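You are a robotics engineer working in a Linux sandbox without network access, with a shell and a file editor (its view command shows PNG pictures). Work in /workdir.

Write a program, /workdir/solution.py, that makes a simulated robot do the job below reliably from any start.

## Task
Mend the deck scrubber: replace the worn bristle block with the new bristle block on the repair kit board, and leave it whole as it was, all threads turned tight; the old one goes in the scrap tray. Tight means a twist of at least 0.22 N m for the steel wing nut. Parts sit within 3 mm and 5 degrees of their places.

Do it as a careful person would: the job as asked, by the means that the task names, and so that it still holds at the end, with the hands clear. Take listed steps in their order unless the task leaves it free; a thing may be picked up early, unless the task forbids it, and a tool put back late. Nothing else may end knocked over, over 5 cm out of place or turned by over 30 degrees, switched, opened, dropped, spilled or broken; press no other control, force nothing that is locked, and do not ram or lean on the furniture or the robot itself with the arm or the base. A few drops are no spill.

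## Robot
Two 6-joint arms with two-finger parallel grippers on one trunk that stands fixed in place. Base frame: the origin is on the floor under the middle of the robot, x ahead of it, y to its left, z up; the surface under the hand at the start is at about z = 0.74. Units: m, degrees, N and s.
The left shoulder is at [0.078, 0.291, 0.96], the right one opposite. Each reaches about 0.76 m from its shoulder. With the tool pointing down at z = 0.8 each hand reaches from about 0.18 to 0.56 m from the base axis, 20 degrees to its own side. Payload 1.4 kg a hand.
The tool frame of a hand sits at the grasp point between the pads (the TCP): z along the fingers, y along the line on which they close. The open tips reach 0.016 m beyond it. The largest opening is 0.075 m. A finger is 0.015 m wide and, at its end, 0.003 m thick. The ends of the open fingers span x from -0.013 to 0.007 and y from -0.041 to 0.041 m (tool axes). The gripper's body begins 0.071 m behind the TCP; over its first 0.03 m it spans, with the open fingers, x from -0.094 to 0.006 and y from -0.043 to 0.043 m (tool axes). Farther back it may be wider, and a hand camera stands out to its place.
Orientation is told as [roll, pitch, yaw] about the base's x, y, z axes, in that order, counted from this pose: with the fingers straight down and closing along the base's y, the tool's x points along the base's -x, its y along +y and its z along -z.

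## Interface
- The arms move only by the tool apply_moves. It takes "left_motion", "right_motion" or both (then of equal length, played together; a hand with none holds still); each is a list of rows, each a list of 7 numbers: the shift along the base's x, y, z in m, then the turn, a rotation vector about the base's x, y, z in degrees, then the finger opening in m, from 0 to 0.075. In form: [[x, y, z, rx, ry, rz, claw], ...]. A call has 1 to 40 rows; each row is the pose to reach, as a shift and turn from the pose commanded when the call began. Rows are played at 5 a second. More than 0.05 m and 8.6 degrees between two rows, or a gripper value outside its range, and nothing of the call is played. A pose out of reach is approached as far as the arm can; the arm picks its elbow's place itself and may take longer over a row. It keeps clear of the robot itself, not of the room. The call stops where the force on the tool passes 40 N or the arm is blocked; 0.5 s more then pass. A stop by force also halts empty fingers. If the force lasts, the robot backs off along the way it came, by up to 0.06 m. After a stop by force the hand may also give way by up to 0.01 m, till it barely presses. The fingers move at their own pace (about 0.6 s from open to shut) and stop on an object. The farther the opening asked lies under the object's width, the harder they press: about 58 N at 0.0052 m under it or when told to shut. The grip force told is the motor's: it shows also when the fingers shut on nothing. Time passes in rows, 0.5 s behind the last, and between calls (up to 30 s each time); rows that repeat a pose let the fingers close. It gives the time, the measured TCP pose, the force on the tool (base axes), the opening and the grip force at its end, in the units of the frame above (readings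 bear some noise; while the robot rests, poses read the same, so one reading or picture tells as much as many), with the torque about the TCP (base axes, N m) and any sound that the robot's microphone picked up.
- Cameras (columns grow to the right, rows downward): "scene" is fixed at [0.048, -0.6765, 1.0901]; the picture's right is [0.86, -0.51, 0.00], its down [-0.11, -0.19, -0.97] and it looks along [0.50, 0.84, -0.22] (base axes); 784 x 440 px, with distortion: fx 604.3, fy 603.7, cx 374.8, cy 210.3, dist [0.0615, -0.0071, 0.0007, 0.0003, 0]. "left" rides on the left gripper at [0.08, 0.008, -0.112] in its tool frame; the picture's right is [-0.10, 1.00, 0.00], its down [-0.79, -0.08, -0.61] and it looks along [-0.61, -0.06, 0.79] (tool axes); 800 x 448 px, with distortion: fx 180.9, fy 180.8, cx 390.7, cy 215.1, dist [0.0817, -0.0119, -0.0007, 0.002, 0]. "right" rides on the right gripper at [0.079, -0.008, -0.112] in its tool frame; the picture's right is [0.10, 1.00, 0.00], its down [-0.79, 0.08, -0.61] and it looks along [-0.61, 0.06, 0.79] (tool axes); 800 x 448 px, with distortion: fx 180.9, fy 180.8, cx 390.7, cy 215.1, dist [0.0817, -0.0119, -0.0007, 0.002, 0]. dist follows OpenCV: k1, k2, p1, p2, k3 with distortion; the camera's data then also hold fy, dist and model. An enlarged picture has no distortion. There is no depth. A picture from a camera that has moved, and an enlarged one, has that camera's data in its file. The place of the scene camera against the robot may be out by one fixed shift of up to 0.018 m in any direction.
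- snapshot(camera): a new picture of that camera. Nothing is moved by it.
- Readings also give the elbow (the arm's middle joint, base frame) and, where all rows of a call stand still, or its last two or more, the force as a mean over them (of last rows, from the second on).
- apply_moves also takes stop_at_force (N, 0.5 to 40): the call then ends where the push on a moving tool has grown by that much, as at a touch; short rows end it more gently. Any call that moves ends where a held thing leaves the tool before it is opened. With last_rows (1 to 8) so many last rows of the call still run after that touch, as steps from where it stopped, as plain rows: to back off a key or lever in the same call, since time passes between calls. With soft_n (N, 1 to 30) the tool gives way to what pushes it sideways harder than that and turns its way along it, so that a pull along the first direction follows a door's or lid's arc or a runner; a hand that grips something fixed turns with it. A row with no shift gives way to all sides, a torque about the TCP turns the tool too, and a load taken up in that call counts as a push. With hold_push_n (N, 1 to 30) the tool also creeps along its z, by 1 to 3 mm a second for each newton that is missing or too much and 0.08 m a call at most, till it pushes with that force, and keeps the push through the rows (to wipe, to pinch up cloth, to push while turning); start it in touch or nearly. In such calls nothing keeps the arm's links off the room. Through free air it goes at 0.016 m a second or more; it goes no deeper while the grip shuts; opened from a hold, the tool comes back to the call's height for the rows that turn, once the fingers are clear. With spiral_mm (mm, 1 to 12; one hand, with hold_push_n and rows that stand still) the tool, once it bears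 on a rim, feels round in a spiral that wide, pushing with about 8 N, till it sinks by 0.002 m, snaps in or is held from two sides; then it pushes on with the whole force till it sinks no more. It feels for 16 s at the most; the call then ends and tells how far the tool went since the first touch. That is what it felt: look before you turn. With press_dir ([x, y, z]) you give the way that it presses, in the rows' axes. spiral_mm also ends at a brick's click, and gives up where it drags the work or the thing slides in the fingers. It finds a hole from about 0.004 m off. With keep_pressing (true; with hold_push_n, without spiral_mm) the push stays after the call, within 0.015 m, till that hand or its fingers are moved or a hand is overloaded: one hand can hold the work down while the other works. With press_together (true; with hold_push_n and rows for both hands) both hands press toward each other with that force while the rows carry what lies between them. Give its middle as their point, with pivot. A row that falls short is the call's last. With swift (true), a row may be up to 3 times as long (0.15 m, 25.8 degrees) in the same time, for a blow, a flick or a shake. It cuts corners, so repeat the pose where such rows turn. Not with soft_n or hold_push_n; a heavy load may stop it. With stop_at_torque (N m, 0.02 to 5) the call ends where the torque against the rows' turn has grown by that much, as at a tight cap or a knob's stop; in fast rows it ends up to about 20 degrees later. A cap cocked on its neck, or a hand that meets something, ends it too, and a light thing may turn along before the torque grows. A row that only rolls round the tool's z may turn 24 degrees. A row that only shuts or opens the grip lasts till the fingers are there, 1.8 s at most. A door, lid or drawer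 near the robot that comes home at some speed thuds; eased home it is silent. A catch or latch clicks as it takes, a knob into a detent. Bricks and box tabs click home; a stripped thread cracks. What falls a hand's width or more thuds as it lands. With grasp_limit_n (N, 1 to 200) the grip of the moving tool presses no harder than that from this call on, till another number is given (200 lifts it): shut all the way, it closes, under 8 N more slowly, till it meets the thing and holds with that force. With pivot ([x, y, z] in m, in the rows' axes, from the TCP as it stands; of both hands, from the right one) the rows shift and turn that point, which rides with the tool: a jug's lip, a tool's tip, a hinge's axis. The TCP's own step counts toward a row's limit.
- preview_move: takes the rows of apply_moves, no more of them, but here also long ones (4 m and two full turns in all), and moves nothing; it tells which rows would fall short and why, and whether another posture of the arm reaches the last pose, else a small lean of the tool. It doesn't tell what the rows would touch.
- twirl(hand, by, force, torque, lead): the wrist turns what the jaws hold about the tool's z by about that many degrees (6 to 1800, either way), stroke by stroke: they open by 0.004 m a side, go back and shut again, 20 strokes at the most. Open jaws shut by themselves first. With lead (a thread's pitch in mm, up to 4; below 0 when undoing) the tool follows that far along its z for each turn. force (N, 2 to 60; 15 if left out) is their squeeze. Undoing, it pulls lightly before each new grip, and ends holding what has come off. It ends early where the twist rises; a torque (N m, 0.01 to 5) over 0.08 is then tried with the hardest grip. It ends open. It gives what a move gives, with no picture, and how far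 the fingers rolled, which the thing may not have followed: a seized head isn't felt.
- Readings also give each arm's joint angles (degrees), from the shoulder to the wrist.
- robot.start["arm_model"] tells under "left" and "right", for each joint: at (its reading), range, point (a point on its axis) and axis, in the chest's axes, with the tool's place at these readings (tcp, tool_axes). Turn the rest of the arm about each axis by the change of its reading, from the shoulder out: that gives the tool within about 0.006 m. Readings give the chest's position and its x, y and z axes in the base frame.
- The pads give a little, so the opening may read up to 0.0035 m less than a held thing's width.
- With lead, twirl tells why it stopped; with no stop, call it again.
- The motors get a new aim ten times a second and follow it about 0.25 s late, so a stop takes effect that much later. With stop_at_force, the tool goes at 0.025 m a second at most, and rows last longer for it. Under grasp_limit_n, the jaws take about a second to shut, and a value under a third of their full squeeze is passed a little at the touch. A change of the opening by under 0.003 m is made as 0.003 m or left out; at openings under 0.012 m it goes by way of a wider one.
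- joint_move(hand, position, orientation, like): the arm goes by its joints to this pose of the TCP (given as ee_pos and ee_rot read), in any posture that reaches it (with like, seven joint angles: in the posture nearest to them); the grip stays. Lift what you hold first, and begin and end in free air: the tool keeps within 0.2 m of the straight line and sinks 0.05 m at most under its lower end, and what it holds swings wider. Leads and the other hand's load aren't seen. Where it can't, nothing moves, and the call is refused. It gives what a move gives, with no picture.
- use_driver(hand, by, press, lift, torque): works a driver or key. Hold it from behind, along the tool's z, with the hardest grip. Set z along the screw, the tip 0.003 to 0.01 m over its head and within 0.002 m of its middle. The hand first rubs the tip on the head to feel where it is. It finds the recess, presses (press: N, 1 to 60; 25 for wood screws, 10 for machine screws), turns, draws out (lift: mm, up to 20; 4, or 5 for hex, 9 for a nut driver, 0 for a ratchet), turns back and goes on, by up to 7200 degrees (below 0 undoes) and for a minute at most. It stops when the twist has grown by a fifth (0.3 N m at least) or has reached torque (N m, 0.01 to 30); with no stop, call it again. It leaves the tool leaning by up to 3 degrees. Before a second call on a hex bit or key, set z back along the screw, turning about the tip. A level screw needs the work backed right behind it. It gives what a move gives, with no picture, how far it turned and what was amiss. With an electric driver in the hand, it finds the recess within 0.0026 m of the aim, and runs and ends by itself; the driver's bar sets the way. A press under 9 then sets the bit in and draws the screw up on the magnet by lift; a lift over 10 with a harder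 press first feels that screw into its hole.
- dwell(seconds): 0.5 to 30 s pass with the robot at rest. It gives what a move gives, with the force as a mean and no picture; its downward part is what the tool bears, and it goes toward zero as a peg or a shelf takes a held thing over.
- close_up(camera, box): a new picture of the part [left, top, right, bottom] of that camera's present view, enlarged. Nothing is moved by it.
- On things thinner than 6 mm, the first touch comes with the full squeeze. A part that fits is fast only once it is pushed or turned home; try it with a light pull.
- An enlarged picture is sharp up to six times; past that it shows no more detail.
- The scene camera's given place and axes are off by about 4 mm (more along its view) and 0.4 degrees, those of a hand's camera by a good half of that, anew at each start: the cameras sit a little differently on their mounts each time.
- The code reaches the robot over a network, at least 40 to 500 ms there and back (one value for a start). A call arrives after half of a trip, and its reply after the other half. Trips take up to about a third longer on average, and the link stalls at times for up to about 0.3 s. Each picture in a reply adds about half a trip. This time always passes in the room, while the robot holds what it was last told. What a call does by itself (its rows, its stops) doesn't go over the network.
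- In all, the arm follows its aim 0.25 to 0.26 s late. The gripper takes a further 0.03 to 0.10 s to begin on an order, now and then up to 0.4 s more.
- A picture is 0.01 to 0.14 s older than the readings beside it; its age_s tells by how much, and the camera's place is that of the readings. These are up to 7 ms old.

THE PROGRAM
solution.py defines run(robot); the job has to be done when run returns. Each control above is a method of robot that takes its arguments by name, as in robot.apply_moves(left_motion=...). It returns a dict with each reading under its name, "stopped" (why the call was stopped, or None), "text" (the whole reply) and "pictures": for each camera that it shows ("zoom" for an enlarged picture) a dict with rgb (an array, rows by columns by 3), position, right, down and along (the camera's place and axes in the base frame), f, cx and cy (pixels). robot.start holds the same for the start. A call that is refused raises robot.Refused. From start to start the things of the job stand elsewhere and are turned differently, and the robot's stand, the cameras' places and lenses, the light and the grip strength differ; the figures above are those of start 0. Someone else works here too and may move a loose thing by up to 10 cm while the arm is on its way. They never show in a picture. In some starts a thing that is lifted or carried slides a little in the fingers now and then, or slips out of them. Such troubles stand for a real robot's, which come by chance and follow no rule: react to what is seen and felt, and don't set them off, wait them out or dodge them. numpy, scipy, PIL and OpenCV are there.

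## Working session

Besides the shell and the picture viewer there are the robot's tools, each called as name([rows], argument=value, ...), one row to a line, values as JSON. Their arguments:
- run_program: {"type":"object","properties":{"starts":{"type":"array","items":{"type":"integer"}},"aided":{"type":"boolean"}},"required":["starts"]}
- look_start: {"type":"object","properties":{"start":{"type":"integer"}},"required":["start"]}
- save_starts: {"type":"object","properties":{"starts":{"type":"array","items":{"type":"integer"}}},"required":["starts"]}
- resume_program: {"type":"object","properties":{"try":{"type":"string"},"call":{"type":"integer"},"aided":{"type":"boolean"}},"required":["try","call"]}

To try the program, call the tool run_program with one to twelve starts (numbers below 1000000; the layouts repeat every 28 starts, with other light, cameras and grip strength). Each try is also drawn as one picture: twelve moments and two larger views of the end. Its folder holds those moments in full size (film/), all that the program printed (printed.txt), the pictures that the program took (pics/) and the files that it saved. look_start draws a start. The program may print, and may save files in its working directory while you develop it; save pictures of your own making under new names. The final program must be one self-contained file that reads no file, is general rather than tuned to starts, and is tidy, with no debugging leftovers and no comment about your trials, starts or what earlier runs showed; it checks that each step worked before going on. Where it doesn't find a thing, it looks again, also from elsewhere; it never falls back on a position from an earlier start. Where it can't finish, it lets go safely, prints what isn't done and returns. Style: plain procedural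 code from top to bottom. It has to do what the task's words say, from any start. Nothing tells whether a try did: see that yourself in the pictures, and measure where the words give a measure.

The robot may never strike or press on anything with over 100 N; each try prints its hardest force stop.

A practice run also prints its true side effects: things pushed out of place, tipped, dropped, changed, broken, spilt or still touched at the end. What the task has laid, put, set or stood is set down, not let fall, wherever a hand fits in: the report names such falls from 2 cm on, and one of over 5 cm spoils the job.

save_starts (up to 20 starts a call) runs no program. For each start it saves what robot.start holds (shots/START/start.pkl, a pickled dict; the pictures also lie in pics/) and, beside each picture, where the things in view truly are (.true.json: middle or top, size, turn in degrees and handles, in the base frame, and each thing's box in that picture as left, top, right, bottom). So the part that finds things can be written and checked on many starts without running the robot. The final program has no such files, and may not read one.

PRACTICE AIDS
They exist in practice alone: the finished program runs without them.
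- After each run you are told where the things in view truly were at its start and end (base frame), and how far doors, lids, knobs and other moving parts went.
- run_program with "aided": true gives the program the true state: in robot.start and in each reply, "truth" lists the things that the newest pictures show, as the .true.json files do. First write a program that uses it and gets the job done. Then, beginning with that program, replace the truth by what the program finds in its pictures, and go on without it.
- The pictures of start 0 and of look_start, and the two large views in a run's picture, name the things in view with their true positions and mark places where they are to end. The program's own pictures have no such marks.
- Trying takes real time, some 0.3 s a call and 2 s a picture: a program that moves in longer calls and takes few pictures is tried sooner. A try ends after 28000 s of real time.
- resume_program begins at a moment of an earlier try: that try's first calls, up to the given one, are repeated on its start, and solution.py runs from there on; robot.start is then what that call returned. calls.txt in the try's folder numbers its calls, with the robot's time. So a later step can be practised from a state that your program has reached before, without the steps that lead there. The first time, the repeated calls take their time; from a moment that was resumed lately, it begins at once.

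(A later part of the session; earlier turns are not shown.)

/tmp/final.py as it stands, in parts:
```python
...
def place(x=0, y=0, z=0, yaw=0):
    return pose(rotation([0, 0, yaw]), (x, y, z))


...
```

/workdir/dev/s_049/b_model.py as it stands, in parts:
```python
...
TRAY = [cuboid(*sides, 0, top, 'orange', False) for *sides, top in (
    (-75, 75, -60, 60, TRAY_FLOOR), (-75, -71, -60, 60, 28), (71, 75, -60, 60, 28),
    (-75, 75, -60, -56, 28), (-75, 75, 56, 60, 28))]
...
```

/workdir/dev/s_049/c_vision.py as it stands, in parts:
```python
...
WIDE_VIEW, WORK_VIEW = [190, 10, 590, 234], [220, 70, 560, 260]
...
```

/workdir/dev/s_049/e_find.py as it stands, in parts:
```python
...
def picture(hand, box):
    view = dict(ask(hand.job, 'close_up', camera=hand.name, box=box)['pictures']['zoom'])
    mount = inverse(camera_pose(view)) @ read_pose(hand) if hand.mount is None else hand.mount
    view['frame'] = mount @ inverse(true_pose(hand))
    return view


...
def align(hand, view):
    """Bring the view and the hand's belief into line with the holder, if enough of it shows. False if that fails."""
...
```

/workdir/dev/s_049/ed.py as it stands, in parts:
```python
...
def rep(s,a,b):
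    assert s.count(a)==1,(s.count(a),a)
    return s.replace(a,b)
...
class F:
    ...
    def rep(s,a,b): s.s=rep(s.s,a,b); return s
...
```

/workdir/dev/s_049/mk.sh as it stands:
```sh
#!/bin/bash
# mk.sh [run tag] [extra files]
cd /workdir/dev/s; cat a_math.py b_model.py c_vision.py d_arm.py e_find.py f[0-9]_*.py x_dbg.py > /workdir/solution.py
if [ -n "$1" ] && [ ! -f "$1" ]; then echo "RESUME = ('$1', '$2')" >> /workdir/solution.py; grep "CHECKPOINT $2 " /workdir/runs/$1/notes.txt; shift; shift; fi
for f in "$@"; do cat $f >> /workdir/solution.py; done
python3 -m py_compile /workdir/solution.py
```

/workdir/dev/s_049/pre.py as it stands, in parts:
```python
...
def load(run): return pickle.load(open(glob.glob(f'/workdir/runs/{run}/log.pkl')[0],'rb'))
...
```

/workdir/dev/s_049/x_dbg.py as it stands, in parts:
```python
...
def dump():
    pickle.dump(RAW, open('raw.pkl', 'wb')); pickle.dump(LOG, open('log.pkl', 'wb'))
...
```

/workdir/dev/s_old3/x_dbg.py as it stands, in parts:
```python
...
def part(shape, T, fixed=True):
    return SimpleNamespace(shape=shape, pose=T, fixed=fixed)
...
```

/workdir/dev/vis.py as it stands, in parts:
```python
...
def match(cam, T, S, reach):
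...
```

```bash
cd /workdir/runs/049_start7027; grep -n -E "scrap_worn|put_bar_back|fit_new" notes.txt | head; awk '/scrap_worn_block/{p=1} /fit_new_block/{p=0} p' notes.txt | cut -c1-200 | head -70
```

```text
268:===== scrap_worn_block 462.0
319:CHECKPOINT scrap_worn_block call 305 t 524.5
320:===== fit_new_block 524.5
456:CHECKPOINT fit_new_block call 419 t 647.2
457:===== put_bar_back 647.2
577:CHECKPOINT put_bar_back call 485 t 737.1
===== scrap_worn_block 462.0
look left [ 6.79  1.63 15.41  0.83  2.73  0.87] [0.2  0.32 0.2  0.35 0.33 0.33 0.26 0.34 0.31 0.33 0.29] 504
      #98 c254 t467
tray [ 24. 238.   0.   0.   0.   0.] 0.96
      #99 c254 t467
look left [-1.98 -2.14  0.56 -0.86 -1.14 -0.63] [0.38 0.47 0.47] 967
      #100 c257 t472
look left [ 0.82 -0.43 -0.04 -0.51 -0.54 -0.18] [0.43 0.42 0.42 0.43 0.43 0.44 0.2  0.21 0.18 0.21 0.42] 978
      #101 c259 t474
   descend [0.58 0.4  0.08]
slide 14 t 482.3 tip [ 29.77 -29.45  27.38] yaw -0.46 lag [-5.88  1.6  -1.97] F [10.1 -5.5  0.9] w 32.5 15.3  
slide -6 t 484.2 tip [  7.2  -29.7   27.74] yaw -0.27 lag [-5.43  2.67 -0.94] F [ 4.2 -3.1  0.2] w 32.5 15.3  
slide -31 t 486.4 tip [-21.57 -27.76  28.49] yaw -0.17 lag [-3.4   1.59  0.59] F [ 4.9 -3.2 -0.8] w 32.5 14.9  
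look left [ 1.43  0.1  -1.19  0.9  -0.04  1.28] [0.48 0.48 0.26] 690
      #102 c267 t488
see worn block [-31.5  -26.81  10.37   0.74   2.64   0.92] 0.58
      #103 c268 t488
   held worn block [ 0.05  0.57 -2.52  0.17  2.2   0.09] all [-0.21  0.05 -1.84 -0.06  2.09  0.17] w 32.0 at [-31.5  -26.81  10.37] 0.58
look left [-2.02  2.76 -1.01 -0.11 -0.59 -0.81] [0.57 0.6  0.27] 513
      #104 c271 t492
see worn block [-65.36 -18.68  42.02   0.4   -0.37  -1.14] 0.65
      #105 c272 t492
   held worn block [ 0.13 -0.1   0.8  -0.14 -1.1  -0.16] all [-0.05 -0.05 -1.04 -0.2   0.99  0.01] w 32.0 at [-65.36 -18.68  42.02] 0.65
see worn block [-68.11  11.64  43.22   0.9    1.    -0.55] 0.64
      #106 c274 t494
   held worn block [ 0.05 -0.01 -0.14 -0.04  0.1  -0.  ] all [ 0.   -0.07 -1.18 -0.23  1.09  0.01] w 32.0 at [-68.11  11.64  43.22] 0.64
see worn block [-63.32  61.64  44.57   0.65   0.58  -0.5 ] 0.63
      #107 c277 t497
   held worn block [-0.07 -0.07  0.12 -0.09 -0.05 -0.12] all [-0.06 -0.13 -1.06 -0.32  1.04 -0.11] w 32.0 at [-63.32  61.64  44.57] 0.63
see worn block [-58.73 114.04  43.73   0.67   0.6   -0.19] 0.62
      #108 c280 t500
   held worn block [ 0.07  0.12 -0.22  0.29  0.15  0.18] all [ 0.   -0.01 -1.28 -0.03  1.19  0.07] w 32.0 at [-58.73 114.04  43.73] 0.62
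see worn block [-54.75 165.06  45.58  -0.46  -0.03  -0.19] 0.66
      #109 c283 t503
   held worn block [-0.21 -0.19  0.47 -0.34 -0.23 -0.25] all [-0.2  -0.2  -0.81 -0.37  0.96 -0.17] w 32.0 at [-54.75 165.06  45.58] 0.66
tray [ 30. 246.   0.   0.   0.   0.] 0.67
      #110 c284 t503
see worn block [-13.68 201.15  43.27  -0.19  -0.55  -0.16] 0.69
      #111 c287 t506
   held worn block [ 0.08 -0.01 -0.15  0.04  0.06  0.02] all [-0.12 -0.21 -0.96 -0.34  1.02 -0.15] w 32.0 at [-13.68 201.15  43.27] 0.69
see worn block [ 24.44 237.    42.13   0.02  -0.08   0.19] 0.69
      #112 c290 t509
   held worn block [ 0.25  0.07 -0.15  0.06 -0.31  0.08] all [ 0.13 -0.13 -1.12 -0.28  0.71 -0.08] w 32.0 at [ 24.44 237.    42.13] 0.69
lowered [1.5, 0.6, 1.9, 0.6, 2.7, 6.7, 11.7] t 517.5 tip [ 34.41 238.09  14.34] yaw 0.16 lag [-1.37 -0.88 -6.63] F [-3.6 -0.3 11.7] w 32.0 52.8  
   set down worn block [ 26.08 237.89  -1.74   0.01  -0.38   0.19]
see worn block [ 28.95 239.    -1.3    0.74   0.2    0.3 ] 0.71
      #113 c302 t522
look left [-4.05 -3.95 23.03  1.44  0.44  0.57] [0.28 0.47 0.45] 494
      #114 c305 t524
tray [ 28. 240.   0.   0.   0.  -3.] 1.0
      #115 c305 t524
CHECKPOINT scrap_worn_block call 305 t 524.5
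```

```bash
cd /workdir/dev/s; cat > t21.py <<'E'
import sys,re,glob,pickle,numpy as np
np.set_printoptions(precision=1,suppress=True,linewidth=170)
rows=[]
for d in sorted(sum([glob.glob(f'/workdir/runs/{a}_*') for a in sys.argv[1:]],[])):
    try: log=pickle.load(open(d+'/log.pkl','rb'))
    except Exception as e: continue
    L=open(d+'/notes.txt').read().split('\n'); step='ready'
    for i,l in enumerate(L):
        m=re.match(r'===== (\S+)',l)
        if m: step=m.group(1)
        m=re.match(r'look (\w+) \[(.*?)\] \[(.*?)\] (\d+)',l)
        if m:
            k=re.match(r'\s+#(\d+)',L[i+1])
            if not k: continue
            e=log[int(k.group(1))]
            rows.append((d.split('/')[-1],int(k.group(1)),step,m.group(1),round(e['view']['f']),np.array(m.group(2).split(),float),e['score'],int(m.group(4)),e['load']))
pickle.dump(rows,open('/tmp/rows.pkl','wb'))
import collections
g=collections.defaultdict(list)
for r in rows:
    if r[6]>0.4 and r[7]>180: g[(r[4]<390,r[2],r[3],min(r[7]//150*150,900))].append(r)
for k in sorted(g):
    a=np.array([r[5] for r in g[k]])
    if k[0] or np.abs(a[:,2]).max()>7: print(k,len(a),'mean',a.mean(0),'max',np.abs(a).max(0))
E
python3 t21.py 048 049 050
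```

```text
(False, 'fit_new_block', 'right', 150) 15 mean [ 0.7 -1.7 -0.7  0.   0.3  0.2] max [ 6.5  8.1 10.3  5.2  2.   2.1]
(False, 'fit_new_block', 'right', 300) 57 mean [-0.8 -0.6 -0.1 -0.1 -0.2 -0. ] max [15.6 10.7  9.4  5.4  2.1  1.9]
(False, 'put_bar_back', 'left', 450) 307 mean [ 0.1 -0.1 -0.2 -0.1 -0.  -0. ] max [11.6  4.7 11.8  2.1  5.8  1. ]
(False, 'put_bar_back', 'left', 600) 112 mean [ 0.2  0.4 -2.2 -0.1  0.  -0. ] max [ 8.9  4.  18.9  1.9  6.5  0.8]
(False, 'put_nut_back', 'right', 750) 22 mean [-0.5 -1.   0.4  0.  -0.4  0. ] max [7.2 3.6 7.8 1.1 1.8 1.1]
(False, 'scrap_worn_block', 'left', 900) 70 mean [-0.6 -0.2 -2.  -0.4 -0.3 -0.4] max [ 9.8  6.6 18.   2.7  2.5  1.8]
(True, 'fit_new_block', 'right', 300) 30 mean [-2.4 -0.9 -0.6 -0.2 -0.2 -0.4] max [8.1 3.7 6.8 1.5 1.3 1.5]
(True, 'fit_new_block', 'right', 450) 43 mean [-2.2 -0.1  2.1 -0.2 -0.9 -0.4] max [23.1  8.1 10.2  2.5  3.   1.5]
(True, 'fit_new_block', 'right', 600) 1 mean [-5.2  5.7  1.9 -0.5 -0.6 -0.1] max [5.2 5.7 1.9 0.5 0.6 0.1]
(True, 'put_bar_back', 'left', 600) 5 mean [-1.2 -1.8 -1.5  0.3 -0.   0. ] max [3.9 2.9 3.5 0.5 1.4 0.2]
(True, 'ready', 'left', 450) 28 mean [ 0.9 -4.3  1.1  0.8  0.5  0. ] max [19.6 22.9  5.2  4.   4.1  5.1]
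(True, 'ready', 'left', 600) 7 mean [ 0.3  0.1 -0.7 -0.1 -0.  -0.3] max [12.4 16.1  5.   2.6  2.2  2.1]
(True, 'ready', 'left', 750) 1 mean [ -3.5 -21.8  -3.8   5.1  -1.9  -0.8] max [ 3.5 21.8  3.8  5.1  1.9  0.8]
(True, 'ready', 'right', 450) 29 mean [ 5.2  9.9  0.4 -1.6  1.4 -1. ] max [25.1 26.8  7.3  4.3  5.2  5.1]
(True, 'ready', 'right', 600) 7 mean [10.3 -1.2 -1.7 -0.4  2.2 -0.2] max [33.7 13.   5.9  2.2  7.1  2.2]
(True, 'scrap_worn_block', 'left', 300) 2 mean [-3.1 -1.5 16.1  1.1  1.1  1. ] max [ 4.9  3.2 20.3  1.4  2.   1.2]
(True, 'scrap_worn_block', 'left', 450) 53 mean [-0.8 -2.  10.8  0.2  0.2  0.4] max [15.2  6.1 23.   2.5  3.2  1.6]
(True, 'scrap_worn_block', 'left', 600) 1 mean [-8.4 10.8  3.9 -1.8 -0.6 -3.1] max [ 8.4 10.8  3.9  1.8  0.6  3.1]
(True, 'take_bar_off', 'left', 600) 2 mean [-2.2  0.1 -1.4 -0.3 -1.  -0. ] max [3.9 0.4 4.1 0.8 2.1 0.4]
(True, 'take_bar_off', 'left', 750) 4 mean [-4.2 -0.1 -1.5 -0.5 -0.8 -0. ] max [8.  1.6 4.2 1.1 2.4 0.6]
```

```bash
cd /workdir/runs; for d in 04[0-9]_* 05*; do f=$d/printed.txt; [ -f $f ] && grep -h -E "Taking up|Not done" $f | sed "s/^/$d /"; done | cut -c1-150 | awk '{k=$0; sub(/^[^ ]+ /,"",k); c[k]++; w[k]=w[k]" "$1} END{for(k in c) print c[k], k, "::", substr(w[k],1,200)}' | sort -rn; ls | cut -c1-3 | uniq -c | tail -14
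```

```text
11 Taking up the step again, because the clamp bar slipped out of the fingers. ::  048_start50022 048_start50022 048_start50022 048_start50027 049_start50024 049_start50024 049_start7023 049_start7023 049_start7023 049_start7026 049_start82
6 Taking up the step again, because the new block is not where it was. ::  047_start1012 047_start1015 047_start1017 048_start50028 050_start8012 050_start8023
6 Taking up the step again, because the left hand does not get where it has to go. ::  048_start50030 048_start50030 048_start50030 048_start50030 048_start50030 048_start50030
3 Taking up the step again, because the new block has slid in the fingers. ::  047_start1009 047_start1009 048_start50029
2 Taking up the step again, because the new block jams in the slot. ::  048_start50031 050_start8019
1 Taking up the step again, because the wing nut is not where it was. ::  047_start1011
1 Taking up the step again, because the wing nut has slid in the fingers. ::  050_start8023
1 Taking up the step again, because the new block does not lie where it was put. ::  048_start50023
1 Taking up the step again, because the left hand has lost sight of the holder. ::  050_start8014
1 Taking up the step again, because the clamp bar does not go onto its pin. ::  047_start1012
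1 Not done, because the worn block is nowhere to be seen: scrap worn block, fit new block, put bar back, put nut back. ::  041_start30
1 Not done, because the wing nut does not come loose: take nut off, take bar off, scrap worn block, fit new block, put bar back, put nut bac ::  041_start44
1 Not done, because the right hand does not get where it has to go: take nut off, take bar off, scrap worn block, fit new block, put bar bac ::  041_start31
1 Not done, because the left hand does not get where it has to go: take nut off, take bar off, scrap worn block, fit new block, put bar back ::  041_start34
1 Not done, because the left hand does not get where it has to go: take nut off, take bar off, scrap worn block, fit new block, put bar b ::  048_start50030
1 Not done, because the left hand does not get where it has to go: put nut back. ::  043_start72
1 Not done, because the fingers do not get hold of the clamp bar: put bar back, put nut back. ::  041_start41
1 Not done, because the clamp bar is not where it was: put bar back, put nut back. ::  042_start63
     12 037
     12 038
     12 039
      1 040
     12 041
     12 042
      1 043
      1 044
      1 045
     12 046
     12 047
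     12 048
     12 049
     12 050
```

```bash
cd /workdir/dev/s; grep -n "def views_of" -A 10 e_find.py; cat ed.py; cat ev.sh; grep -n "INJECT" f9_run.py d_arm.py f0_carry.py f*.py | head
```

```text
166:def views_of(hand, part):
167-    """Pictures from above of the place where a part was, and then of the places beside it; each with its place."""
168-    x, y = from_shoulder(hand, part.pose)
169-    there = place(*part.pose[:2, 3], 0, np.degrees(np.arctan2(y, x)))
170-    for x, y in ((0, 0), (-30, 70), (-30, -70), (70, 0), (-80, 0)):
171-        fly(hand, within_reach(hand, there @ tool((x - 20, y, 125 if part.shape is NUT else 155), 0, 15)))
172-        view = picture(hand, WIDE_VIEW)
173-        align(hand, view)
174-        yield view, there @ place(x, y)
175-
176-
import re
def rep(s,a,b):
    assert s.count(a)==1,(s.count(a),a)
    return s.replace(a,b)
def repdef(s,name,new):
    m=re.search(r'^def %s\(.*?(?=^def |^# ---|^[A-Z][A-Z_, ]* = |\Z)'%name,s,re.S|re.M); assert m,name
    return s[:m.start()]+(new.strip('\n')+'\n\n\n' if new else '')+s[m.end():]
class F:
    def __init__(s,name): s.n=name; s.s=open('/workdir/dev/s/'+name).read()
    def rep(s,a,b): s.s=rep(s.s,a,b); return s
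    def d(s,name,new): s.s=repdef(s.s,name,new); return s
    def __enter__(s): return s
    def __exit__(s,t,*a):
        if t is None: open('/workdir/dev/s/'+s.n,'w').write(s.s.rstrip('\n')+'\n\n\n')
#!/bin/bash
cd /workdir/runs; for d in $1_*; do t=$(grep -E "TROUBLE|INJECTED|GIVEN|MISSED|BLOCKED|^MET|EVENT" $d/notes.txt 2>/dev/null | cut -c1-70 | sed 's/TROUBLE the //; s/ [0-9.]*$//; s/\[.*//; s/ t [0-9].*//' | uniq -c | awk '{$1=$1};1' | tr '\n' ';' | cut -c1-${2:-400}); echo "$d: $t"; done
```

```bash
cd /workdir/dev/s; python3 - <<'E'
exec(open('ed.py').read())
with F('e_find.py') as f:
    f.rep('''    """Pictures from above of the place where a part was, and then of the places beside it; each with its place."""
''','''    """Pictures from above of the place where a part was, and then of the places beside it; each with its place.

    From over the tray the holder shows only end on, which is too little to go by."""
''')
    f.rep('''        view = picture(hand, WIDE_VIEW)
        align(hand, view)
        yield view, there''','''        view = picture(hand, WIDE_VIEW)
        if part.shape is not TRAY:
            align(hand, view)
        yield view, there''')
E
grep -n "^INJECT" x_dbg.py; ./mk.sh; cp -r /workdir/dev/s /workdir/dev/s_051
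```

```text
44:INJECT = None; DROP = {}
```

run_program(starts=[8024,8025,8026,8027,8028,8029,8030,8031,8032,8033,8034,8035])

```text
start 8024: the program ran to its end; ended at 1212 s after 721 calls; force stops 0; side effects: none; picture: runs/051_start8024/film.png
truly, at the start (base frame, m): bristle block middle [0.51, 0.134, 0.787], turned -90.0 degrees; bristle block middle [0.51, 0.078, 0.787], turned -90.0 degrees; bristle block middle [0.566, -0.185, 0.775], turned 51.0 degrees; bristle block middle [0.51, -0.034, 0.787], turned -90.0 degrees; clamp bar middle [0.476, 0.05, 0.772], turned -90.0 degrees; steel wing nut middle [0.476, 0.05, 0.788], turned -90.0 degrees; worn bristle block middle [0.51, 0.022, 0.778], turned -90.0 degrees; scrap top [0.505, 0.285, 0.753], turned -90.0 degrees; scrap tray middle [0.505, 0.285, 0.763], turned -90.0 degrees; scrubber holder middle [0.497, 0.05, 0.769], turned -90.0 degrees; repair kit board middle [0.49, 0.05, 0.747], turned -90.0 degrees
truly, at the end (base frame, m): bristle block middle [0.51, 0.134, 0.787], turned -90.0 degrees; bristle block middle [0.51, 0.079, 0.787], turned -91.0 degrees; bristle block middle [0.509, 0.022, 0.787], turned -90.0 degrees; bristle block middle [0.509, -0.033, 0.787], turned -91.0 degrees; clamp bar middle [0.475, 0.05, 0.772], turned -90.0 degrees; steel wing nut middle [0.476, 0.051, 0.788], turned 6.0 degrees; worn bristle block middle [0.501, 0.282, 0.77], turned -90.0 degrees; scrap top [0.505, 0.285, 0.753], turned -90.0 degrees; scrap tray middle [0.505, 0.285, 0.763], turned -90.0 degrees; blue work t-shirt middle [0.457, -0.553, 0.784], its own corners (two of the hem, then the upper outer ends) [[0.466, -0.647, 0.743], [0.439, -0.543, 0.742], [0.586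, -0.634, 0.752], [0.398, -0.622, 0.741]], the middle of its top edge [0.49, -0.443, 0.745], 12% lying open; scrubber holder middle [0.497, 0.05, 0.769], turned -91.0 degrees; repair kit board middle [0.49, 0.05, 0.747], turned -90.0 degrees
The wing nut is tight: it withstands 0.62 N m.

start 8025: the program ran to its end; ended at 1308 s after 749 calls; force stops 0; side effects: none; picture: runs/051_start8025/film.png
truly, at the start (base frame, m): bristle block middle [0.407, 0.101, 0.787], turned -45.0 degrees; bristle block middle [0.447, 0.062, 0.787], turned -45.0 degrees; bristle block middle [0.589, -0.146, 0.775], turned -11.0 degrees; bristle block middle [0.526, -0.017, 0.787], turned -45.0 degrees; clamp bar middle [0.443, 0.018, 0.772], turned -45.0 degrees; steel wing nut middle [0.443, 0.018, 0.788], turned -45.0 degrees; worn bristle block middle [0.486, 0.022, 0.778], turned -45.0 degrees; scrap top [0.297, 0.205, 0.753], turned -45.0 degrees; scrap tray middle [0.297, 0.205, 0.763], turned -45.0 degrees; scrubber holder middle [0.458, 0.033, 0.769], turned -45.0 degrees; repair kit board middle [0.453, 0.028, 0.747], turned -45.0 degrees
truly, at the end (base frame, m): bristle block middle [0.407, 0.103, 0.787], turned -46.0 degrees; bristle block middle [0.446, 0.063, 0.787], turned -46.0 degrees; bristle block middle [0.486, 0.023, 0.787], turned -46.0 degrees; bristle block middle [0.524, -0.017, 0.787], turned -45.0 degrees; clamp bar middle [0.443, 0.019, 0.772], turned -46.0 degrees; steel wing nut middle [0.442, 0.019, 0.788], turned 53.0 degrees; worn bristle block middle [0.293, 0.203, 0.77], turned -45.0 degrees; scrap top [0.297, 0.206, 0.753], turned -45.0 degrees; scrap tray middle [0.297, 0.206, 0.763], turned -45.0 degrees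; scrubber holder middle [0.457, 0.034, 0.769], turned -46.0 degrees; repair kit board middle [0.452, 0.029, 0.747], turned -45.0 degrees
Taking up the step again, because the clamp bar slipped out of the fingers.
Taking up the step again, because the clamp bar slipped out of the fingers.
Taking up the step again, because the new block is not home.
The wing nut is tight: it withstands 0.56 N m.

start 8026: the program ran to its end; ended at 1356 s after 792 calls; force stops 0; side effects: none; picture: runs/051_start8026/film.png
truly, at the start (base frame, m): bristle block middle [0.51, 0.134, 0.787], turned -90.0 degrees; bristle block middle [0.51, 0.078, 0.787], turned -90.0 degrees; bristle block middle [0.495, -0.198, 0.775], turned 78.0 degrees; bristle block middle [0.51, -0.034, 0.787], turned -90.0 degrees; clamp bar middle [0.476, 0.05, 0.772], turned -90.0 degrees; steel wing nut middle [0.476, 0.05, 0.788], turned -90.0 degrees; worn bristle block middle [0.51, 0.022, 0.778], turned -90.0 degrees; scrap top [0.505, 0.285, 0.753], turned -90.0 degrees; scrubber holder middle [0.497, 0.05, 0.769], turned -90.0 degrees; repair kit board middle [0.49, 0.05, 0.747], turned -90.0 degrees; scrap tray middle [0.505, 0.285, 0.763], turned -90.0 degrees
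truly, at the end (base frame, m): bristle block middle [0.51, 0.134, 0.787], turned -90.0 degrees; bristle block middle [0.51, 0.079, 0.787], turned -91.0 degrees; bristle block middle [0.51, 0.021, 0.787], turned -91.0 degrees; bristle block middle [0.509, -0.034, 0.787], turned -91.0 degrees; clamp bar middle [0.476, 0.049, 0.772], turned -90.0 degrees; steel wing nut middle [0.476, 0.05, 0.788], turned 8.0 degrees; worn bristle block middle [0.509, 0.287, 0.77], turned -87.0 degrees; scrap top [0.505, 0.285, 0.753], turned -90.0 degrees; scrap tray middle [0.505, 0.285, 0.763], turned -90.0 degrees; blue work t-shirt middle [0.457, -0.553, 0.784], its own corners (two of the hem, then the upper outer ends) [[0.466, -0.647, 0.743], [0.439, -0.543, 0.742], [0.586, -0.634, 0.752], [0.398, -0.622, 0.741]], the middle of its top edge [0.49, -0.443, 0.745], 12% lying open; scrubber holder middle [0.498, 0.05, 0.769], turned -91.0 degrees; repair kit board middle [0.49, 0.05, 0.747], turned -90.0 degrees
Taking up the step again, because the wing nut is not where it was.
The wing nut is tight: it withstands 0.67 N m.

start 8027: the program ran to its end; ended at 1102 s after 770 calls; force stops 0; side effects: none; picture: runs/051_start8027/film.png
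truly, at the start (base frame, m): bristle block middle [0.51, 0.134, 0.787], turned -90.0 degrees; bristle block middle [0.51, 0.078, 0.787], turned -90.0 degrees; bristle block middle [0.587, -0.182, 0.775], turned 62.0 degrees; bristle block middle [0.51, -0.034, 0.787], turned -90.0 degrees; clamp bar middle [0.476, 0.05, 0.772], turned -90.0 degrees; steel wing nut middle [0.476, 0.05, 0.788], turned -90.0 degrees; worn bristle block middle [0.51, 0.022, 0.778], turned -90.0 degrees; scrap top [0.505, 0.285, 0.753], turned -90.0 degrees; scrap tray middle [0.505, 0.285, 0.763], turned -90.0 degrees; scrubber holder middle [0.497, 0.05, 0.769], turned -90.0 degrees; repair kit board middle [0.49, 0.05, 0.747], turned -90.0 degrees
truly, at the end (base frame, m): bristle block middle [0.51, 0.134, 0.787], turned -90.0 degrees; bristle block middle [0.51, 0.078, 0.787], turned -91.0 degrees; bristle block middle [0.509, 0.021, 0.787], turned -90.0 degrees; bristle block middle [0.509, -0.034, 0.787], turned -91.0 degrees; clamp bar middle [0.475, 0.049, 0.772], turned -90.0 degrees; steel wing nut middle [0.476, 0.05, 0.788], turned 10.0 degrees; worn bristle block middle [0.5, 0.283, 0.77], turned -87.0 degrees; scrap top [0.505, 0.285, 0.753], turned -90.0 degrees; scrap tray middle [0.505, 0.285, 0.763], turned -90.0 degrees; blue work t-shirt middle [0.457, -0.553, 0.784], its own corners (two of the hem, then the upper outer ends) [[0.466, -0.647, 0.743], [0.439, -0.543, 0.742], [0.586, -0.634, 0.752], [0.398, -0.622, 0.741]], the middle of its top edge [0.49, -0.443, 0.745], 12% lying open; scrubber holder middle [0.497, 0.05, 0.769], turned -91.0 degrees; repair kit board middle [0.49, 0.05, 0.747], turned -90.0 degrees
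The wing nut is tight: it withstands 0.61 N m.

start 8028: the program ran to its end; ended at 1091 s after 751 calls; force stops 0; side effects: none; picture: runs/051_start8028/film.png
truly, at the start (base frame, m): bristle block middle [0.407, 0.101, 0.787], turned -45.0 degrees; bristle block middle [0.447, 0.062, 0.787], turned -45.0 degrees; bristle block middle [0.551, -0.124, 0.775], turned -136.0 degrees; bristle block middle [0.526, -0.017, 0.787], turned -45.0 degrees; clamp bar middle [0.443, 0.018, 0.772], turned -45.0 degrees; steel wing nut middle [0.443, 0.018, 0.788], turned -45.0 degrees; worn bristle block middle [0.486, 0.022, 0.778], turned -45.0 degrees; scrap top [0.297, 0.205, 0.753], turned -45.0 degrees; scrap tray middle [0.297, 0.205, 0.763], turned -45.0 degrees; scrubber holder middle [0.458, 0.033, 0.769], turned -45.0 degrees; repair kit board middle [0.453, 0.028, 0.747], turned -45.0 degrees
truly, at the end (base frame, m): bristle block middle [0.407, 0.103, 0.787], turned -45.0 degrees; bristle block middle [0.446, 0.063, 0.787], turned -46.0 degrees; bristle block middle [0.486, 0.023, 0.787], turned -45.0 degrees; bristle block middle [0.525, -0.017, 0.787], turned -45.0 degrees; clamp bar middle [0.443, 0.019, 0.772], turned -45.0 degrees; steel wing nut middle [0.442, 0.019, 0.788], turned 56.0 degrees; worn bristle block middle [0.295, 0.206, 0.77], turned -45.0 degrees; scrap top [0.297, 0.206, 0.753], turned -45.0 degrees; scrap tray middle [0.297, 0.206, 0.763], turned -45.0 degrees; scrubber holder middle [0.457, 0.034, 0.769], turned -45.0 degrees; repair kit board middle [0.452, 0.029, 0.747], turned -45.0 degrees
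Taking up the step again, because the new block is not where it was.
The wing nut is tight: it withstands 0.65 N m.

start 8029: the program ran to its end; ended at 1144 s after 729 calls; force stops 0; side effects: none; picture: runs/051_start8029/film.png
truly, at the start (base frame, m): bristle block middle [0.51, 0.134, 0.787], turned -90.0 degrees; bristle block middle [0.51, 0.078, 0.787], turned -90.0 degrees; bristle block middle [0.562, -0.224, 0.775], turned 55.0 degrees; bristle block middle [0.51, -0.034, 0.787], turned -90.0 degrees; clamp bar middle [0.476, 0.05, 0.772], turned -90.0 degrees; steel wing nut middle [0.476, 0.05, 0.788], turned -90.0 degrees; worn bristle block middle [0.51, 0.022, 0.778], turned -90.0 degrees; scrap top [0.505, 0.285, 0.753], turned -90.0 degrees; scrap tray middle [0.505, 0.285, 0.763], turned -90.0 degrees; scrubber holder middle [0.497, 0.05, 0.769], turned -90.0 degrees; repair kit board middle [0.49, 0.05, 0.747], turned -90.0 degrees
truly, at the end (base frame, m): bristle block middle [0.51, 0.134, 0.787], turned -90.0 degrees; bristle block middle [0.509, 0.079, 0.787], turned -91.0 degrees; bristle block middle [0.509, 0.022, 0.787], turned -90.0 degrees; bristle block middle [0.509, -0.033, 0.787], turned -90.0 degrees; clamp bar middle [0.475, 0.05, 0.772], turned -90.0 degrees; steel wing nut middle [0.475, 0.051, 0.788], turned 13.0 degrees; worn bristle block middle [0.505, 0.282, 0.77], turned -87.0 degrees; scrap top [0.505, 0.285, 0.753], turned -90.0 degrees; scrap tray middle [0.505, 0.285, 0.763], turned -90.0 degrees; blue work t-shirt middle [0.457, -0.553, 0.784], its own corners (two of the hem, then the upper outer ends) [[0.466, -0.647, 0.743], [0.439, -0.543, 0.742], [0.586, -0.634, 0.752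], [0.398, -0.622, 0.741]], the middle of its top edge [0.49, -0.443, 0.745], 12% lying open; scrubber holder middle [0.497, 0.05, 0.769], turned -90.0 degrees; repair kit board middle [0.489, 0.05, 0.747], turned -90.0 degrees
The wing nut is tight: it withstands 0.69 N m.

start 8030: the program ran to its end; ended at 1101 s after 749 calls; force stops 0; side effects: none; picture: runs/051_start8030/film.png
truly, at the start (base frame, m): bristle block middle [0.51, 0.134, 0.787], turned -90.0 degrees; bristle block middle [0.51, 0.078, 0.787], turned -90.0 degrees; bristle block middle [0.449, -0.2, 0.775], turned 124.0 degrees; bristle block middle [0.51, -0.034, 0.787], turned -90.0 degrees; clamp bar middle [0.476, 0.05, 0.772], turned -90.0 degrees; steel wing nut middle [0.476, 0.05, 0.788], turned -90.0 degrees; worn bristle block middle [0.51, 0.022, 0.778], turned -90.0 degrees; scrap top [0.505, 0.285, 0.753], turned -90.0 degrees; scrubber holder middle [0.497, 0.05, 0.769], turned -90.0 degrees; repair kit board middle [0.49, 0.05, 0.747], turned -90.0 degrees; scrap tray middle [0.505, 0.285, 0.763], turned -90.0 degrees
truly, at the end (base frame, m): bristle block middle [0.51, 0.135, 0.787], turned -90.0 degrees; bristle block middle [0.51, 0.079, 0.787], turned -91.0 degrees; bristle block middle [0.509, 0.022, 0.787], turned -90.0 degrees; bristle block middle [0.509, -0.033, 0.787], turned -91.0 degrees; clamp bar middle [0.475, 0.05, 0.772], turned -90.0 degrees; steel wing nut middle [0.476, 0.051, 0.788], turned 8.0 degrees; worn bristle block middle [0.495, 0.284, 0.77], turned -87.0 degrees; scrap top [0.505, 0.285, 0.753], turned -90.0 degrees; scrap tray middle [0.505, 0.285, 0.763], turned -90.0 degrees; blue work t-shirt middle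 [0.457, -0.553, 0.784], its own corners (two of the hem, then the upper outer ends) [[0.466, -0.647, 0.743], [0.439, -0.543, 0.742], [0.586, -0.634, 0.752], [0.398, -0.622, 0.741]], the middle of its top edge [0.49, -0.443, 0.745], 12% lying open; scrubber holder middle [0.497, 0.051, 0.769], turned -91.0 degrees; repair kit board middle [0.49, 0.05, 0.747], turned -90.0 degrees
The wing nut is tight: it withstands 0.60 N m.

start 8031: the program ran to its end; ended at 1060 s after 714 calls; force stops 0; side effects: none; picture: runs/051_start8031/film.png
truly, at the start (base frame, m): bristle block middle [0.51, 0.134, 0.787], turned -90.0 degrees; bristle block middle [0.51, 0.078, 0.787], turned -90.0 degrees; bristle block middle [0.553, -0.152, 0.775], turned -175.0 degrees; bristle block middle [0.51, -0.034, 0.787], turned -90.0 degrees; clamp bar middle [0.476, 0.05, 0.772], turned -90.0 degrees; steel wing nut middle [0.476, 0.05, 0.788], turned -90.0 degrees; worn bristle block middle [0.51, 0.022, 0.778], turned -90.0 degrees; scrap top [0.505, 0.285, 0.753], turned -90.0 degrees; blue work t-shirt middle [0.457, -0.553, 0.784], its own corners (two of the hem, then the upper outer ends) [[0.466, -0.647, 0.743], [0.439, -0.543, 0.742], [0.586, -0.634, 0.752], [0.398, -0.622, 0.741]], the middle of its top edge [0.49, -0.443, 0.745], 12% lying open; scrap tray middle [0.505, 0.285, 0.763], turned -90.0 degrees; scrubber holder middle [0.497, 0.05, 0.769], turned -90.0 degrees; repair kit board middle [0.49, 0.05, 0.747], turned -90.0 degrees
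truly, at the end (base frame, m): bristle block middle [0.51, 0.134, 0.787], turned -90.0 degrees; bristle block middle [0.509, 0.079, 0.787], turned -91.0 degrees; bristle block middle [0.509, 0.022, 0.787], turned -90.0 degrees; bristle block middle [0.509, -0.033, 0.787], turned -90.0 degrees; clamp bar middle [0.475, 0.05, 0.772], turned -90.0 degrees; steel wing nut middle [0.475, 0.051, 0.788], turned 13.0 degrees; worn bristle block middle [0.495, 0.284, 0.77], turned -87.0 degrees; scrap top [0.505, 0.285, 0.753], turned -90.0 degrees; scrap tray middle [0.505, 0.285, 0.763], turned -90.0 degrees; blue work t-shirt middle [0.457, -0.553, 0.784], its own corners (two of the hem, then the upper outer ends) [[0.466, -0.647, 0.743], [0.439, -0.543, 0.742], [0.586, -0.634, 0.752], [0.398, -0.622, 0.741]], the middle of its top edge [0.49, -0.443, 0.745], 12% lying open; scrubber holder middle [0.497, 0.051, 0.769], turned -90.0 degrees; repair kit board middle [0.489, 0.05, 0.747], turned -90.0 degrees
The wing nut is tight: it withstands 0.72 N m.

start 8032: the program ran to its end; ended at 1102 s after 764 calls; force stops 0; side effects: none; picture: runs/051_start8032/film.png
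truly, at the start (base frame, m): bristle block middle [0.407, 0.101, 0.787], turned -45.0 degrees; bristle block middle [0.447, 0.062, 0.787], turned -45.0 degrees; bristle block middle [0.56, -0.122, 0.775], turned -150.0 degrees; bristle block middle [0.526, -0.017, 0.787], turned -45.0 degrees; clamp bar middle [0.443, 0.018, 0.772], turned -45.0 degrees; steel wing nut middle [0.443, 0.018, 0.788], turned -45.0 degrees; worn bristle block middle [0.486, 0.022, 0.778], turned -45.0 degrees; scrap top [0.297, 0.205, 0.753], turned -45.0 degrees; scrap tray middle [0.297, 0.205, 0.763], turned -45.0 degrees; scrubber holder middle [0.458, 0.033, 0.769], turned -45.0 degrees; repair kit board middle [0.453, 0.028, 0.747], turned -45.0 degrees
truly, at the end (base frame, m): bristle block middle [0.408, 0.102, 0.787], turned -46.0 degrees; bristle block middle [0.447, 0.063, 0.787], turned -46.0 degrees; bristle block middle [0.487, 0.022, 0.787], turned -46.0 degrees; bristle block middle [0.525, -0.017, 0.787], turned -45.0 degrees; clamp bar middle [0.444, 0.019, 0.772], turned -46.0 degrees; steel wing nut middle [0.443, 0.019, 0.788], turned 54.0 degrees; worn bristle block middle [0.292, 0.205, 0.77], turned -45.0 degrees; scrap top [0.297, 0.206, 0.753], turned -45.0 degrees; scrap tray middle [0.297, 0.206, 0.763], turned -45.0 degrees; scrubber holder middle [0.458, 0.034, 0.769], turned -46.0 degrees; repair kit board middle [0.453, 0.029, 0.747], turned -45.0 degrees
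Taking up the step again, because the left hand has lost sight of the holder.
The wing nut is tight: it withstands 0.56 N m.

start 8033: the program ran to its end; ended at 1381 s after 760 calls; force stops 0; side effects: none; picture: runs/051_start8033/film.png
truly, at the start (base frame, m): bristle block middle [0.51, 0.134, 0.787], turned -90.0 degrees; bristle block middle [0.51, 0.078, 0.787], turned -90.0 degrees; bristle block middle [0.549, -0.188, 0.775], turned 74.0 degrees; bristle block middle [0.51, -0.034, 0.787], turned -90.0 degrees; clamp bar middle [0.476, 0.05, 0.772], turned -90.0 degrees; steel wing nut middle [0.476, 0.05, 0.788], turned -90.0 degrees; worn bristle block middle [0.51, 0.022, 0.778], turned -90.0 degrees; scrap top [0.505, 0.285, 0.753], turned -90.0 degrees; scrap tray middle [0.505, 0.285, 0.763], turned -90.0 degrees; scrubber holder middle [0.497, 0.05, 0.769], turned -90.0 degrees; repair kit board middle [0.49, 0.05, 0.747], turned -90.0 degrees
truly, at the end (base frame, m): bristle block middle [0.51, 0.133, 0.787], turned -90.0 degrees; bristle block middle [0.51, 0.078, 0.787], turned -91.0 degrees; bristle block middle [0.509, 0.021, 0.787], turned -90.0 degrees; bristle block middle [0.509, -0.034, 0.787], turned -90.0 degrees; clamp bar middle [0.475, 0.049, 0.772], turned -90.0 degrees; steel wing nut middle [0.476, 0.05, 0.788], turned 5.0 degrees; worn bristle block middle [0.497, 0.283, 0.77], turned -87.0 degrees; scrap top [0.505, 0.285, 0.753], turned -90.0 degrees; scrap tray middle [0.505, 0.285, 0.763], turned -90.0 degrees; blue work t-shirt middle [0.457, -0.553, 0.784], its own corners (two of the hem, then the upper outer ends) [[0.466, -0.647, 0.743], [0.439, -0.543, 0.742], [0.586, -0.634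, 0.752], [0.398, -0.622, 0.741]], the middle of its top edge [0.49, -0.443, 0.745], 12% lying open; scrubber holder middle [0.497, 0.05, 0.769], turned -91.0 degrees; repair kit board middle [0.49, 0.05, 0.747], turned -90.0 degrees
The wing nut is tight: it withstands 0.61 N m.

start 8034: the program ran to its end; ended at 1081 s after 678 calls; force stops 0; side effects: none; picture: runs/051_start8034/film.png
truly, at the start (base frame, m): bristle block middle [0.51, 0.134, 0.787], turned -90.0 degrees; bristle block middle [0.51, 0.078, 0.787], turned -90.0 degrees; bristle block middle [0.527, -0.216, 0.775], turned -38.0 degrees; bristle block middle [0.51, -0.034, 0.787], turned -90.0 degrees; clamp bar middle [0.476, 0.05, 0.772], turned -90.0 degrees; steel wing nut middle [0.476, 0.05, 0.788], turned -90.0 degrees; worn bristle block middle [0.51, 0.022, 0.778], turned -90.0 degrees; scrap top [0.505, 0.285, 0.753], turned -90.0 degrees; scrap tray middle [0.505, 0.285, 0.763], turned -90.0 degrees; scrubber holder middle [0.497, 0.05, 0.769], turned -90.0 degrees; repair kit board middle [0.49, 0.05, 0.747], turned -90.0 degrees
truly, at the end (base frame, m): bristle block middle [0.51, 0.134, 0.787], turned -90.0 degrees; bristle block middle [0.51, 0.079, 0.787], turned -91.0 degrees; bristle block middle [0.509, 0.022, 0.787], turned -90.0 degrees; bristle block middle [0.509, -0.033, 0.787], turned -91.0 degrees; clamp bar middle [0.476, 0.05, 0.772], turned -90.0 degrees; steel wing nut middle [0.476, 0.051, 0.788], turned 8.0 degrees; worn bristle block middle [0.504, 0.284, 0.77], turned -90.0 degrees; scrap top [0.505, 0.285, 0.753], turned -90.0 degrees; scrap tray middle [0.505, 0.285, 0.763], turned -90.0 degrees; blue work t-shirt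 middle [0.457, -0.553, 0.784], its own corners (two of the hem, then the upper outer ends) [[0.466, -0.647, 0.743], [0.439, -0.543, 0.742], [0.586, -0.634, 0.752], [0.398, -0.622, 0.741]], the middle of its top edge [0.49, -0.443, 0.745], 12% lying open; scrubber holder middle [0.497, 0.051, 0.769], turned -91.0 degrees; repair kit board middle [0.49, 0.05, 0.747], turned -90.0 degrees
The wing nut is tight: it withstands 0.61 N m.

start 8035: the program ran to its end; ended at 1183 s after 816 calls; force stops 0; side effects: none; picture: runs/051_start8035/film.png
truly, at the start (base frame, m): bristle block middle [0.51, 0.134, 0.787], turned -90.0 degrees; bristle block middle [0.51, 0.078, 0.787], turned -90.0 degrees; bristle block middle [0.565, -0.121, 0.775], turned 102.0 degrees; bristle block middle [0.51, -0.034, 0.787], turned -90.0 degrees; clamp bar middle [0.476, 0.05, 0.772], turned -90.0 degrees; steel wing nut middle [0.476, 0.05, 0.788], turned -90.0 degrees; worn bristle block middle [0.51, 0.022, 0.778], turned -90.0 degrees; scrap top [0.505, 0.285, 0.753], turned -90.0 degrees; scrubber holder middle [0.497, 0.05, 0.769], turned -90.0 degrees; repair kit board middle [0.49, 0.05, 0.747], turned -90.0 degrees; scrap tray middle [0.505, 0.285, 0.763], turned -90.0 degrees
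truly, at the end (base frame, m): bristle block middle [0.51, 0.134, 0.787], turned -90.0 degrees; bristle block middle [0.509, 0.079, 0.787], turned -91.0 degrees; bristle block middle [0.509, 0.022, 0.787], turned -90.0 degrees; bristle block middle [0.509, -0.033, 0.787], turned -90.0 degrees; clamp bar middle [0.475, 0.05, 0.772], turned -90.0 degrees; steel wing nut middle [0.475, 0.051, 0.788], turned 10.0 degrees; worn bristle block middle [0.505, 0.283, 0.77], turned -89.0 degrees; scrap top [0.505, 0.285, 0.753], turned -90.0 degrees; scrap tray middle [0.505, 0.285, 0.763], turned -90.0 degrees; blue work t-shirt middle [0.457, -0.553, 0.784], its own corners (two of the hem, then the upper outer ends) [[0.466, -0.647, 0.743], [0.439, -0.543, 0.742], [0.586, -0.634, 0.752], [0.398, -0.622, 0.741]], the middle of its top edge [0.49, -0.443, 0.745], 12% lying open; scrubber holder middle [0.497, 0.05, 0.769], turned -90.0 degrees; repair kit board middle [0.489, 0.05, 0.747], turned -90.0 degrees
Taking up the step again, because the clamp bar slipped out of the fingers.
Taking up the step again, because the new block is not home.
The wing nut is tight: it withstands 0.56 N m.
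```

```bash
cd /workdir/dev/s; ./ev.sh 051; python3 t21.py 051; for s in 8025 8035; do echo == $s; grep -B22 -A14 "TROUBLE the new block is not home" /workdir/runs/051_start$s/notes.txt | grep -v "^      #" | cut -c1-190; done
```

```text
051_start8024: 
051_start8025: 1 EVENT 239 475.2 None stopped in row 13 (left hand): the held thing lef;1 clamp bar slipped out of the fingers;1 EVENT 254 503.7 None stopped in row 15 (left hand): the held thing lef;1 clamp bar slipped out of the fingers;1 new block is not home;
051_start8026: 1 wing nut is not where it was;
051_start8027: 
051_start8028: 1 new block is not where it was;
051_start8029: 
051_start8030: 
051_start8031: 
051_start8032: 1 left hand has lost sight of the holder;
051_start8033: 
051_start8034: 
051_start8035: 1 EVENT 266 460.6 None stopped in row 1 (left hand): the held thing left;1 clamp bar slipped out of the fingers;1 new block is not home;
(False, 'fit_new_block', 'right', 150) 4 mean [ 0.8 -1.5 -1.6 -0.1  0.2  0.5] max [ 1.9  3.1 10.6  5.   2.9  2.1]
(False, 'fit_new_block', 'right', 300) 19 mean [-0.9 -1.  -0.2  0.1 -0.2 -0.1] max [8.4 8.8 7.6 4.5 2.1 2. ]
(False, 'put_bar_back', 'left', 450) 103 mean [ 0.1 -0.1  0.4 -0.   0.  -0. ] max [ 5.   4.2 13.   1.5  5.5  0.6]
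(False, 'put_bar_back', 'left', 600) 37 mean [-0.1  0.1 -0.3  0.2  0.1  0. ] max [3.3 2.1 7.6 1.2 2.6 0.6]
(True, 'fit_new_block', 'right', 300) 9 mean [-2.9 -2.5  0.5  0.1 -0.1 -0.5] max [8.6 8.9 1.2 1.7 0.5 1. ]
(True, 'fit_new_block', 'right', 450) 14 mean [-2.2 -0.   1.9 -0.5 -0.8 -0.5] max [7.3 5.5 8.1 1.8 1.6 0.8]
(True, 'fit_new_block', 'right', 600) 1 mean [-6.4  7.5  0.9 -0.6 -0.5 -0.3] max [6.4 7.5 0.9 0.6 0.5 0.3]
(True, 'put_bar_back', 'left', 600) 1 mean [ 2.8  1.5  1.8 -0.1  0.2 -2.7] max [2.8 1.5 1.8 0.1 0.2 2.7]
(True, 'put_nut_back', 'left', 600) 1 mean [ 1.6 -0.1  0.2 -0.1  1.  -0.4] max [1.6 0.1 0.2 0.1 1.  0.4]
(True, 'ready', 'left', 450) 9 mean [ 2.5 -5.6  1.2  0.6  0.8  1.5] max [20.8 20.6  5.3  3.2  4.7  5. ]
(True, 'ready', 'left', 600) 3 mean [ 3.1  5.6 -0.6 -1.2  0.4 -1.2] max [ 7.8 13.5  5.1  3.1  1.7  1.9]
(True, 'ready', 'right', 450) 9 mean [ 1.7  4.4  1.8 -0.5  0.8 -0.3] max [17.4 22.   7.1  4.2  4.1  3.3]
(True, 'ready', 'right', 600) 3 mean [18.   2.1 -2.2 -0.3  3.8 -0.6] max [34.6 12.7  4.8  2.1  7.2  2.1]
(True, 'take_bar_off', 'left', 450) 2 mean [ 1.7 -0.7 -0.7 -0.1  0.9  0.2] max [1.8 1.4 0.8 0.3 0.9 0.3]
(True, 'take_bar_off', 'left', 600) 1 mean [-0.5  0.1  0.4 -0.1 -0.2 -0.3] max [0.5 0.1 0.4 0.1 0.2 0.3]
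== 8025
   held new block [-0.12  0.06  0.07  0.08  0.    0.08] all [ 1.47  0.21  0.62  0.48 -2.24  0.36] w 32.0 at [-43.44 -29.43  20.6 ] 0.72
look right [ 0.17  0.06 -0.71 -0.05 -0.24  0.07] [0.52 0.52 0.53] 620
see new block [-30.4  -27.83  16.71  -0.16  -0.19  -0.06] 0.72
   held new block [-0.02  0.03  0.04  0.06 -0.06  0.05] all [ 1.45  0.24  0.66  0.54 -2.3   0.41] w 32.0 at [-30.4  -27.83  16.71] 0.72
slide -20 t 730.1 tip [ -8.99 -28.96  27.09] yaw -0.13 lag [-0.62  2.47 -1.22] F [-5.66 -0.02  1.4 ] w 32.8 18.8  
slide -10 t 731.6 tip [  1.03 -28.31  27.3 ] yaw -0.12 lag [-0.64  1.85 -1.42] F [-5.94  0.27  0.9 ] w 32.8 18.6  
slide 0 t 733.0 tip [ 10.72 -27.99  27.87] yaw -0.11 lag [-0.38  1.5  -2.02] F [-5.1  -0.45  0.5 ] w 32.8 18.3  
slide 15 t 734.7 tip [ 23.28 -28.09  26.88] yaw -0.29 lag [ 1.94  1.65 -1.07] F [-8.69  0.54  3.9 ] w 32.8 18.2  
slide 30 t 736.3 tip [ 40.46 -28.01  26.99] yaw -0.01 lag [-0.13  1.6  -1.12] F [-4.85  1.59  1.5 ] w 32.8 18.6  
home t 738.5 tip [ 44.04 -27.54  24.87] yaw -0.13 lag [9.66 1.13 0.72] F [-11.72   0.82   9.7 ] w 32.8 15.4  
look right [ 0.25 -0.3   1.12 -0.08  0.22 -0.11] [0.56 0.54 0.56] 975
see new block [ 31.93 -26.95  15.71  -0.03  -2.97   0.05] 0.63
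   held new block [-3.76  0.7   3.82 -0.12 -5.25  0.18] all [-2.47  0.88  4.33  0.43 -7.55  0.57] w 32.8 at [ 31.93 -26.95  15.71] 0.63
look right [-0.35  1.97 -1.54  0.12  0.16  0.26] [0.55 0.54 0.54] 814
see new block [ 32.39 -26.92  16.12   0.36  -2.9    0.42] 0.57
TROUBLE the new block is not home 744.6
CHECKPOINT trouble437 call 437 t 744.6
look right [ 0.42  0.86  1.64 -0.11  0.1  -0.1 ] [0.56 0.55 0.56] 856
see new block [ 34.86 -27.75  14.22  -0.21  -4.07   0.07] 0.59
look right [-0.14 -0.96 -0.48  0.03 -0.21 -0.01] [0.54 0.54 0.53] 834
see new block [ 32.33 -27.86  12.98  -0.63  -4.38  -0.32] 0.5
   descend [0.66 0.34 0.25]
home t 757.5 tip [ 39.96 -28.17  26.38] yaw -0.2 lag [13.44  1.05 -2.47] F [-11.13   2.09   7.4 ] w 32.8 15.8  
look right [-0.15 -0.19  1.24 -0.41  0.63 -0.26] [0.54 0.54 0.24] 954
see new block [ 32.02 -28.16  15.22  -0.55   0.04  -0.28] 0.63
== 8035
   held new block [-0.03  0.01 -0.16  0.08  0.18  0.05] all [-1.97 -0.7   2.85 -1.6  -0.86 -0.26] w 32.2 at [-46.63 -29.58  16.02] 0.67
look right [ 1.3  -1.86  0.14  0.8   0.2   1.09] [0.49 0.47 0.23] 647
see new block [-29.24 -29.63  17.26   0.74   0.05   0.74] 0.68
   held new block [ 0.01  0.05  0.05  0.14 -0.01  0.12] all [-1.96 -0.64  2.9  -1.46 -0.87 -0.15] w 32.2 at [-29.24 -29.63  17.26] 0.68
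slide -20 t 656.8 tip [ -8.   -26.97  23.56] yaw -0.91 lag [-0.93  1.64  2.28] F [-5.56 -4.52  0.5 ] w 32.8 18.7  
slide -10 t 658.0 tip [  0.94 -28.41  23.14] yaw -0.8 lag [0.08 3.03 2.7 ] F [-6.68 -5.91  0.4 ] w 32.8 17.8  
slide 0 t 659.3 tip [ 11.7  -28.42  22.93] yaw -0.8 lag [-0.64  3.04  2.91] F [-6.18 -5.61 -0.6 ] w 32.8 18.4  
slide 15 t 660.7 tip [ 26.02 -28.93  23.14] yaw -0.5 lag [0.04 3.5  2.73] F [-6.06 -4.22  0.7 ] w 32.8 18.3  
slide 30 t 662.1 tip [ 33.   -29.49  22.89] yaw -0.1 lag [7.65 4.04 2.74] F [-9.06 -4.37  1.1 ] w 32.8 18.2  
home t 663.5 tip [ 34.92 -30.03  22.14] yaw 0.39 lag [19.1   4.58  3.14] F [-13.37  -4.61   5.4 ] w 32.5 18.8  
look right [-3.84  2.71  1.86  0.15  1.3  -0.39] [0.42 0.54 0.54] 1002
see new block [ 19.57 -27.76  11.62  -0.12   2.72   0.01] 0.68
   held new block [ 0.98  0.15 -0.79  0.5  -2.47 -0.24] all [-0.97 -0.51  2.13 -0.96 -3.35 -0.35] w 32.5 at [ 19.57 -27.76  11.62] 0.68
look right [ 2.91 -2.93 -1.2  -0.43  0.01 -0.71] [0.28 0.56 0.56] 961
see new block [ 19.81 -27.76  10.69  -0.45   1.41  -0.04] 0.68
TROUBLE the new block is not home 668.6
CHECKPOINT trouble471 call 471 t 668.6
look right [ 0.36  0.97  0.02 -0.23  0.63 -0.07] [0.54 0.54 0.54] 953
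see new block [ 19.71 -27.82  10.93  -0.41   1.47  -0.06] 0.71
look right [-0.37  0.83 -0.3   0.15 -0.16  0.09] [0.51 0.52 0.51] 994
see new block [ 20.9  -27.67  11.23  -0.1    1.24   0.17] 0.61
   descend [-0.62 -0.78 -0.85]
slide 30 t 678.9 tip [ 37.36 -27.59  25.42] yaw -0.01 lag [1.74 0.99 2.38] F [6.97 5.72 1.9 ] w 32.5 16.0  
home t 680.4 tip [ 47.99 -28.81  25.17] yaw -0.03 lag [4.92 2.14 2.58] F [-10.16  -4.78   2.7 ] w 32.5 15.7  
look right [-1.27  1.45  0.28 -0.5   0.11  0.08] [0.47 0.47 0.47] 936
```

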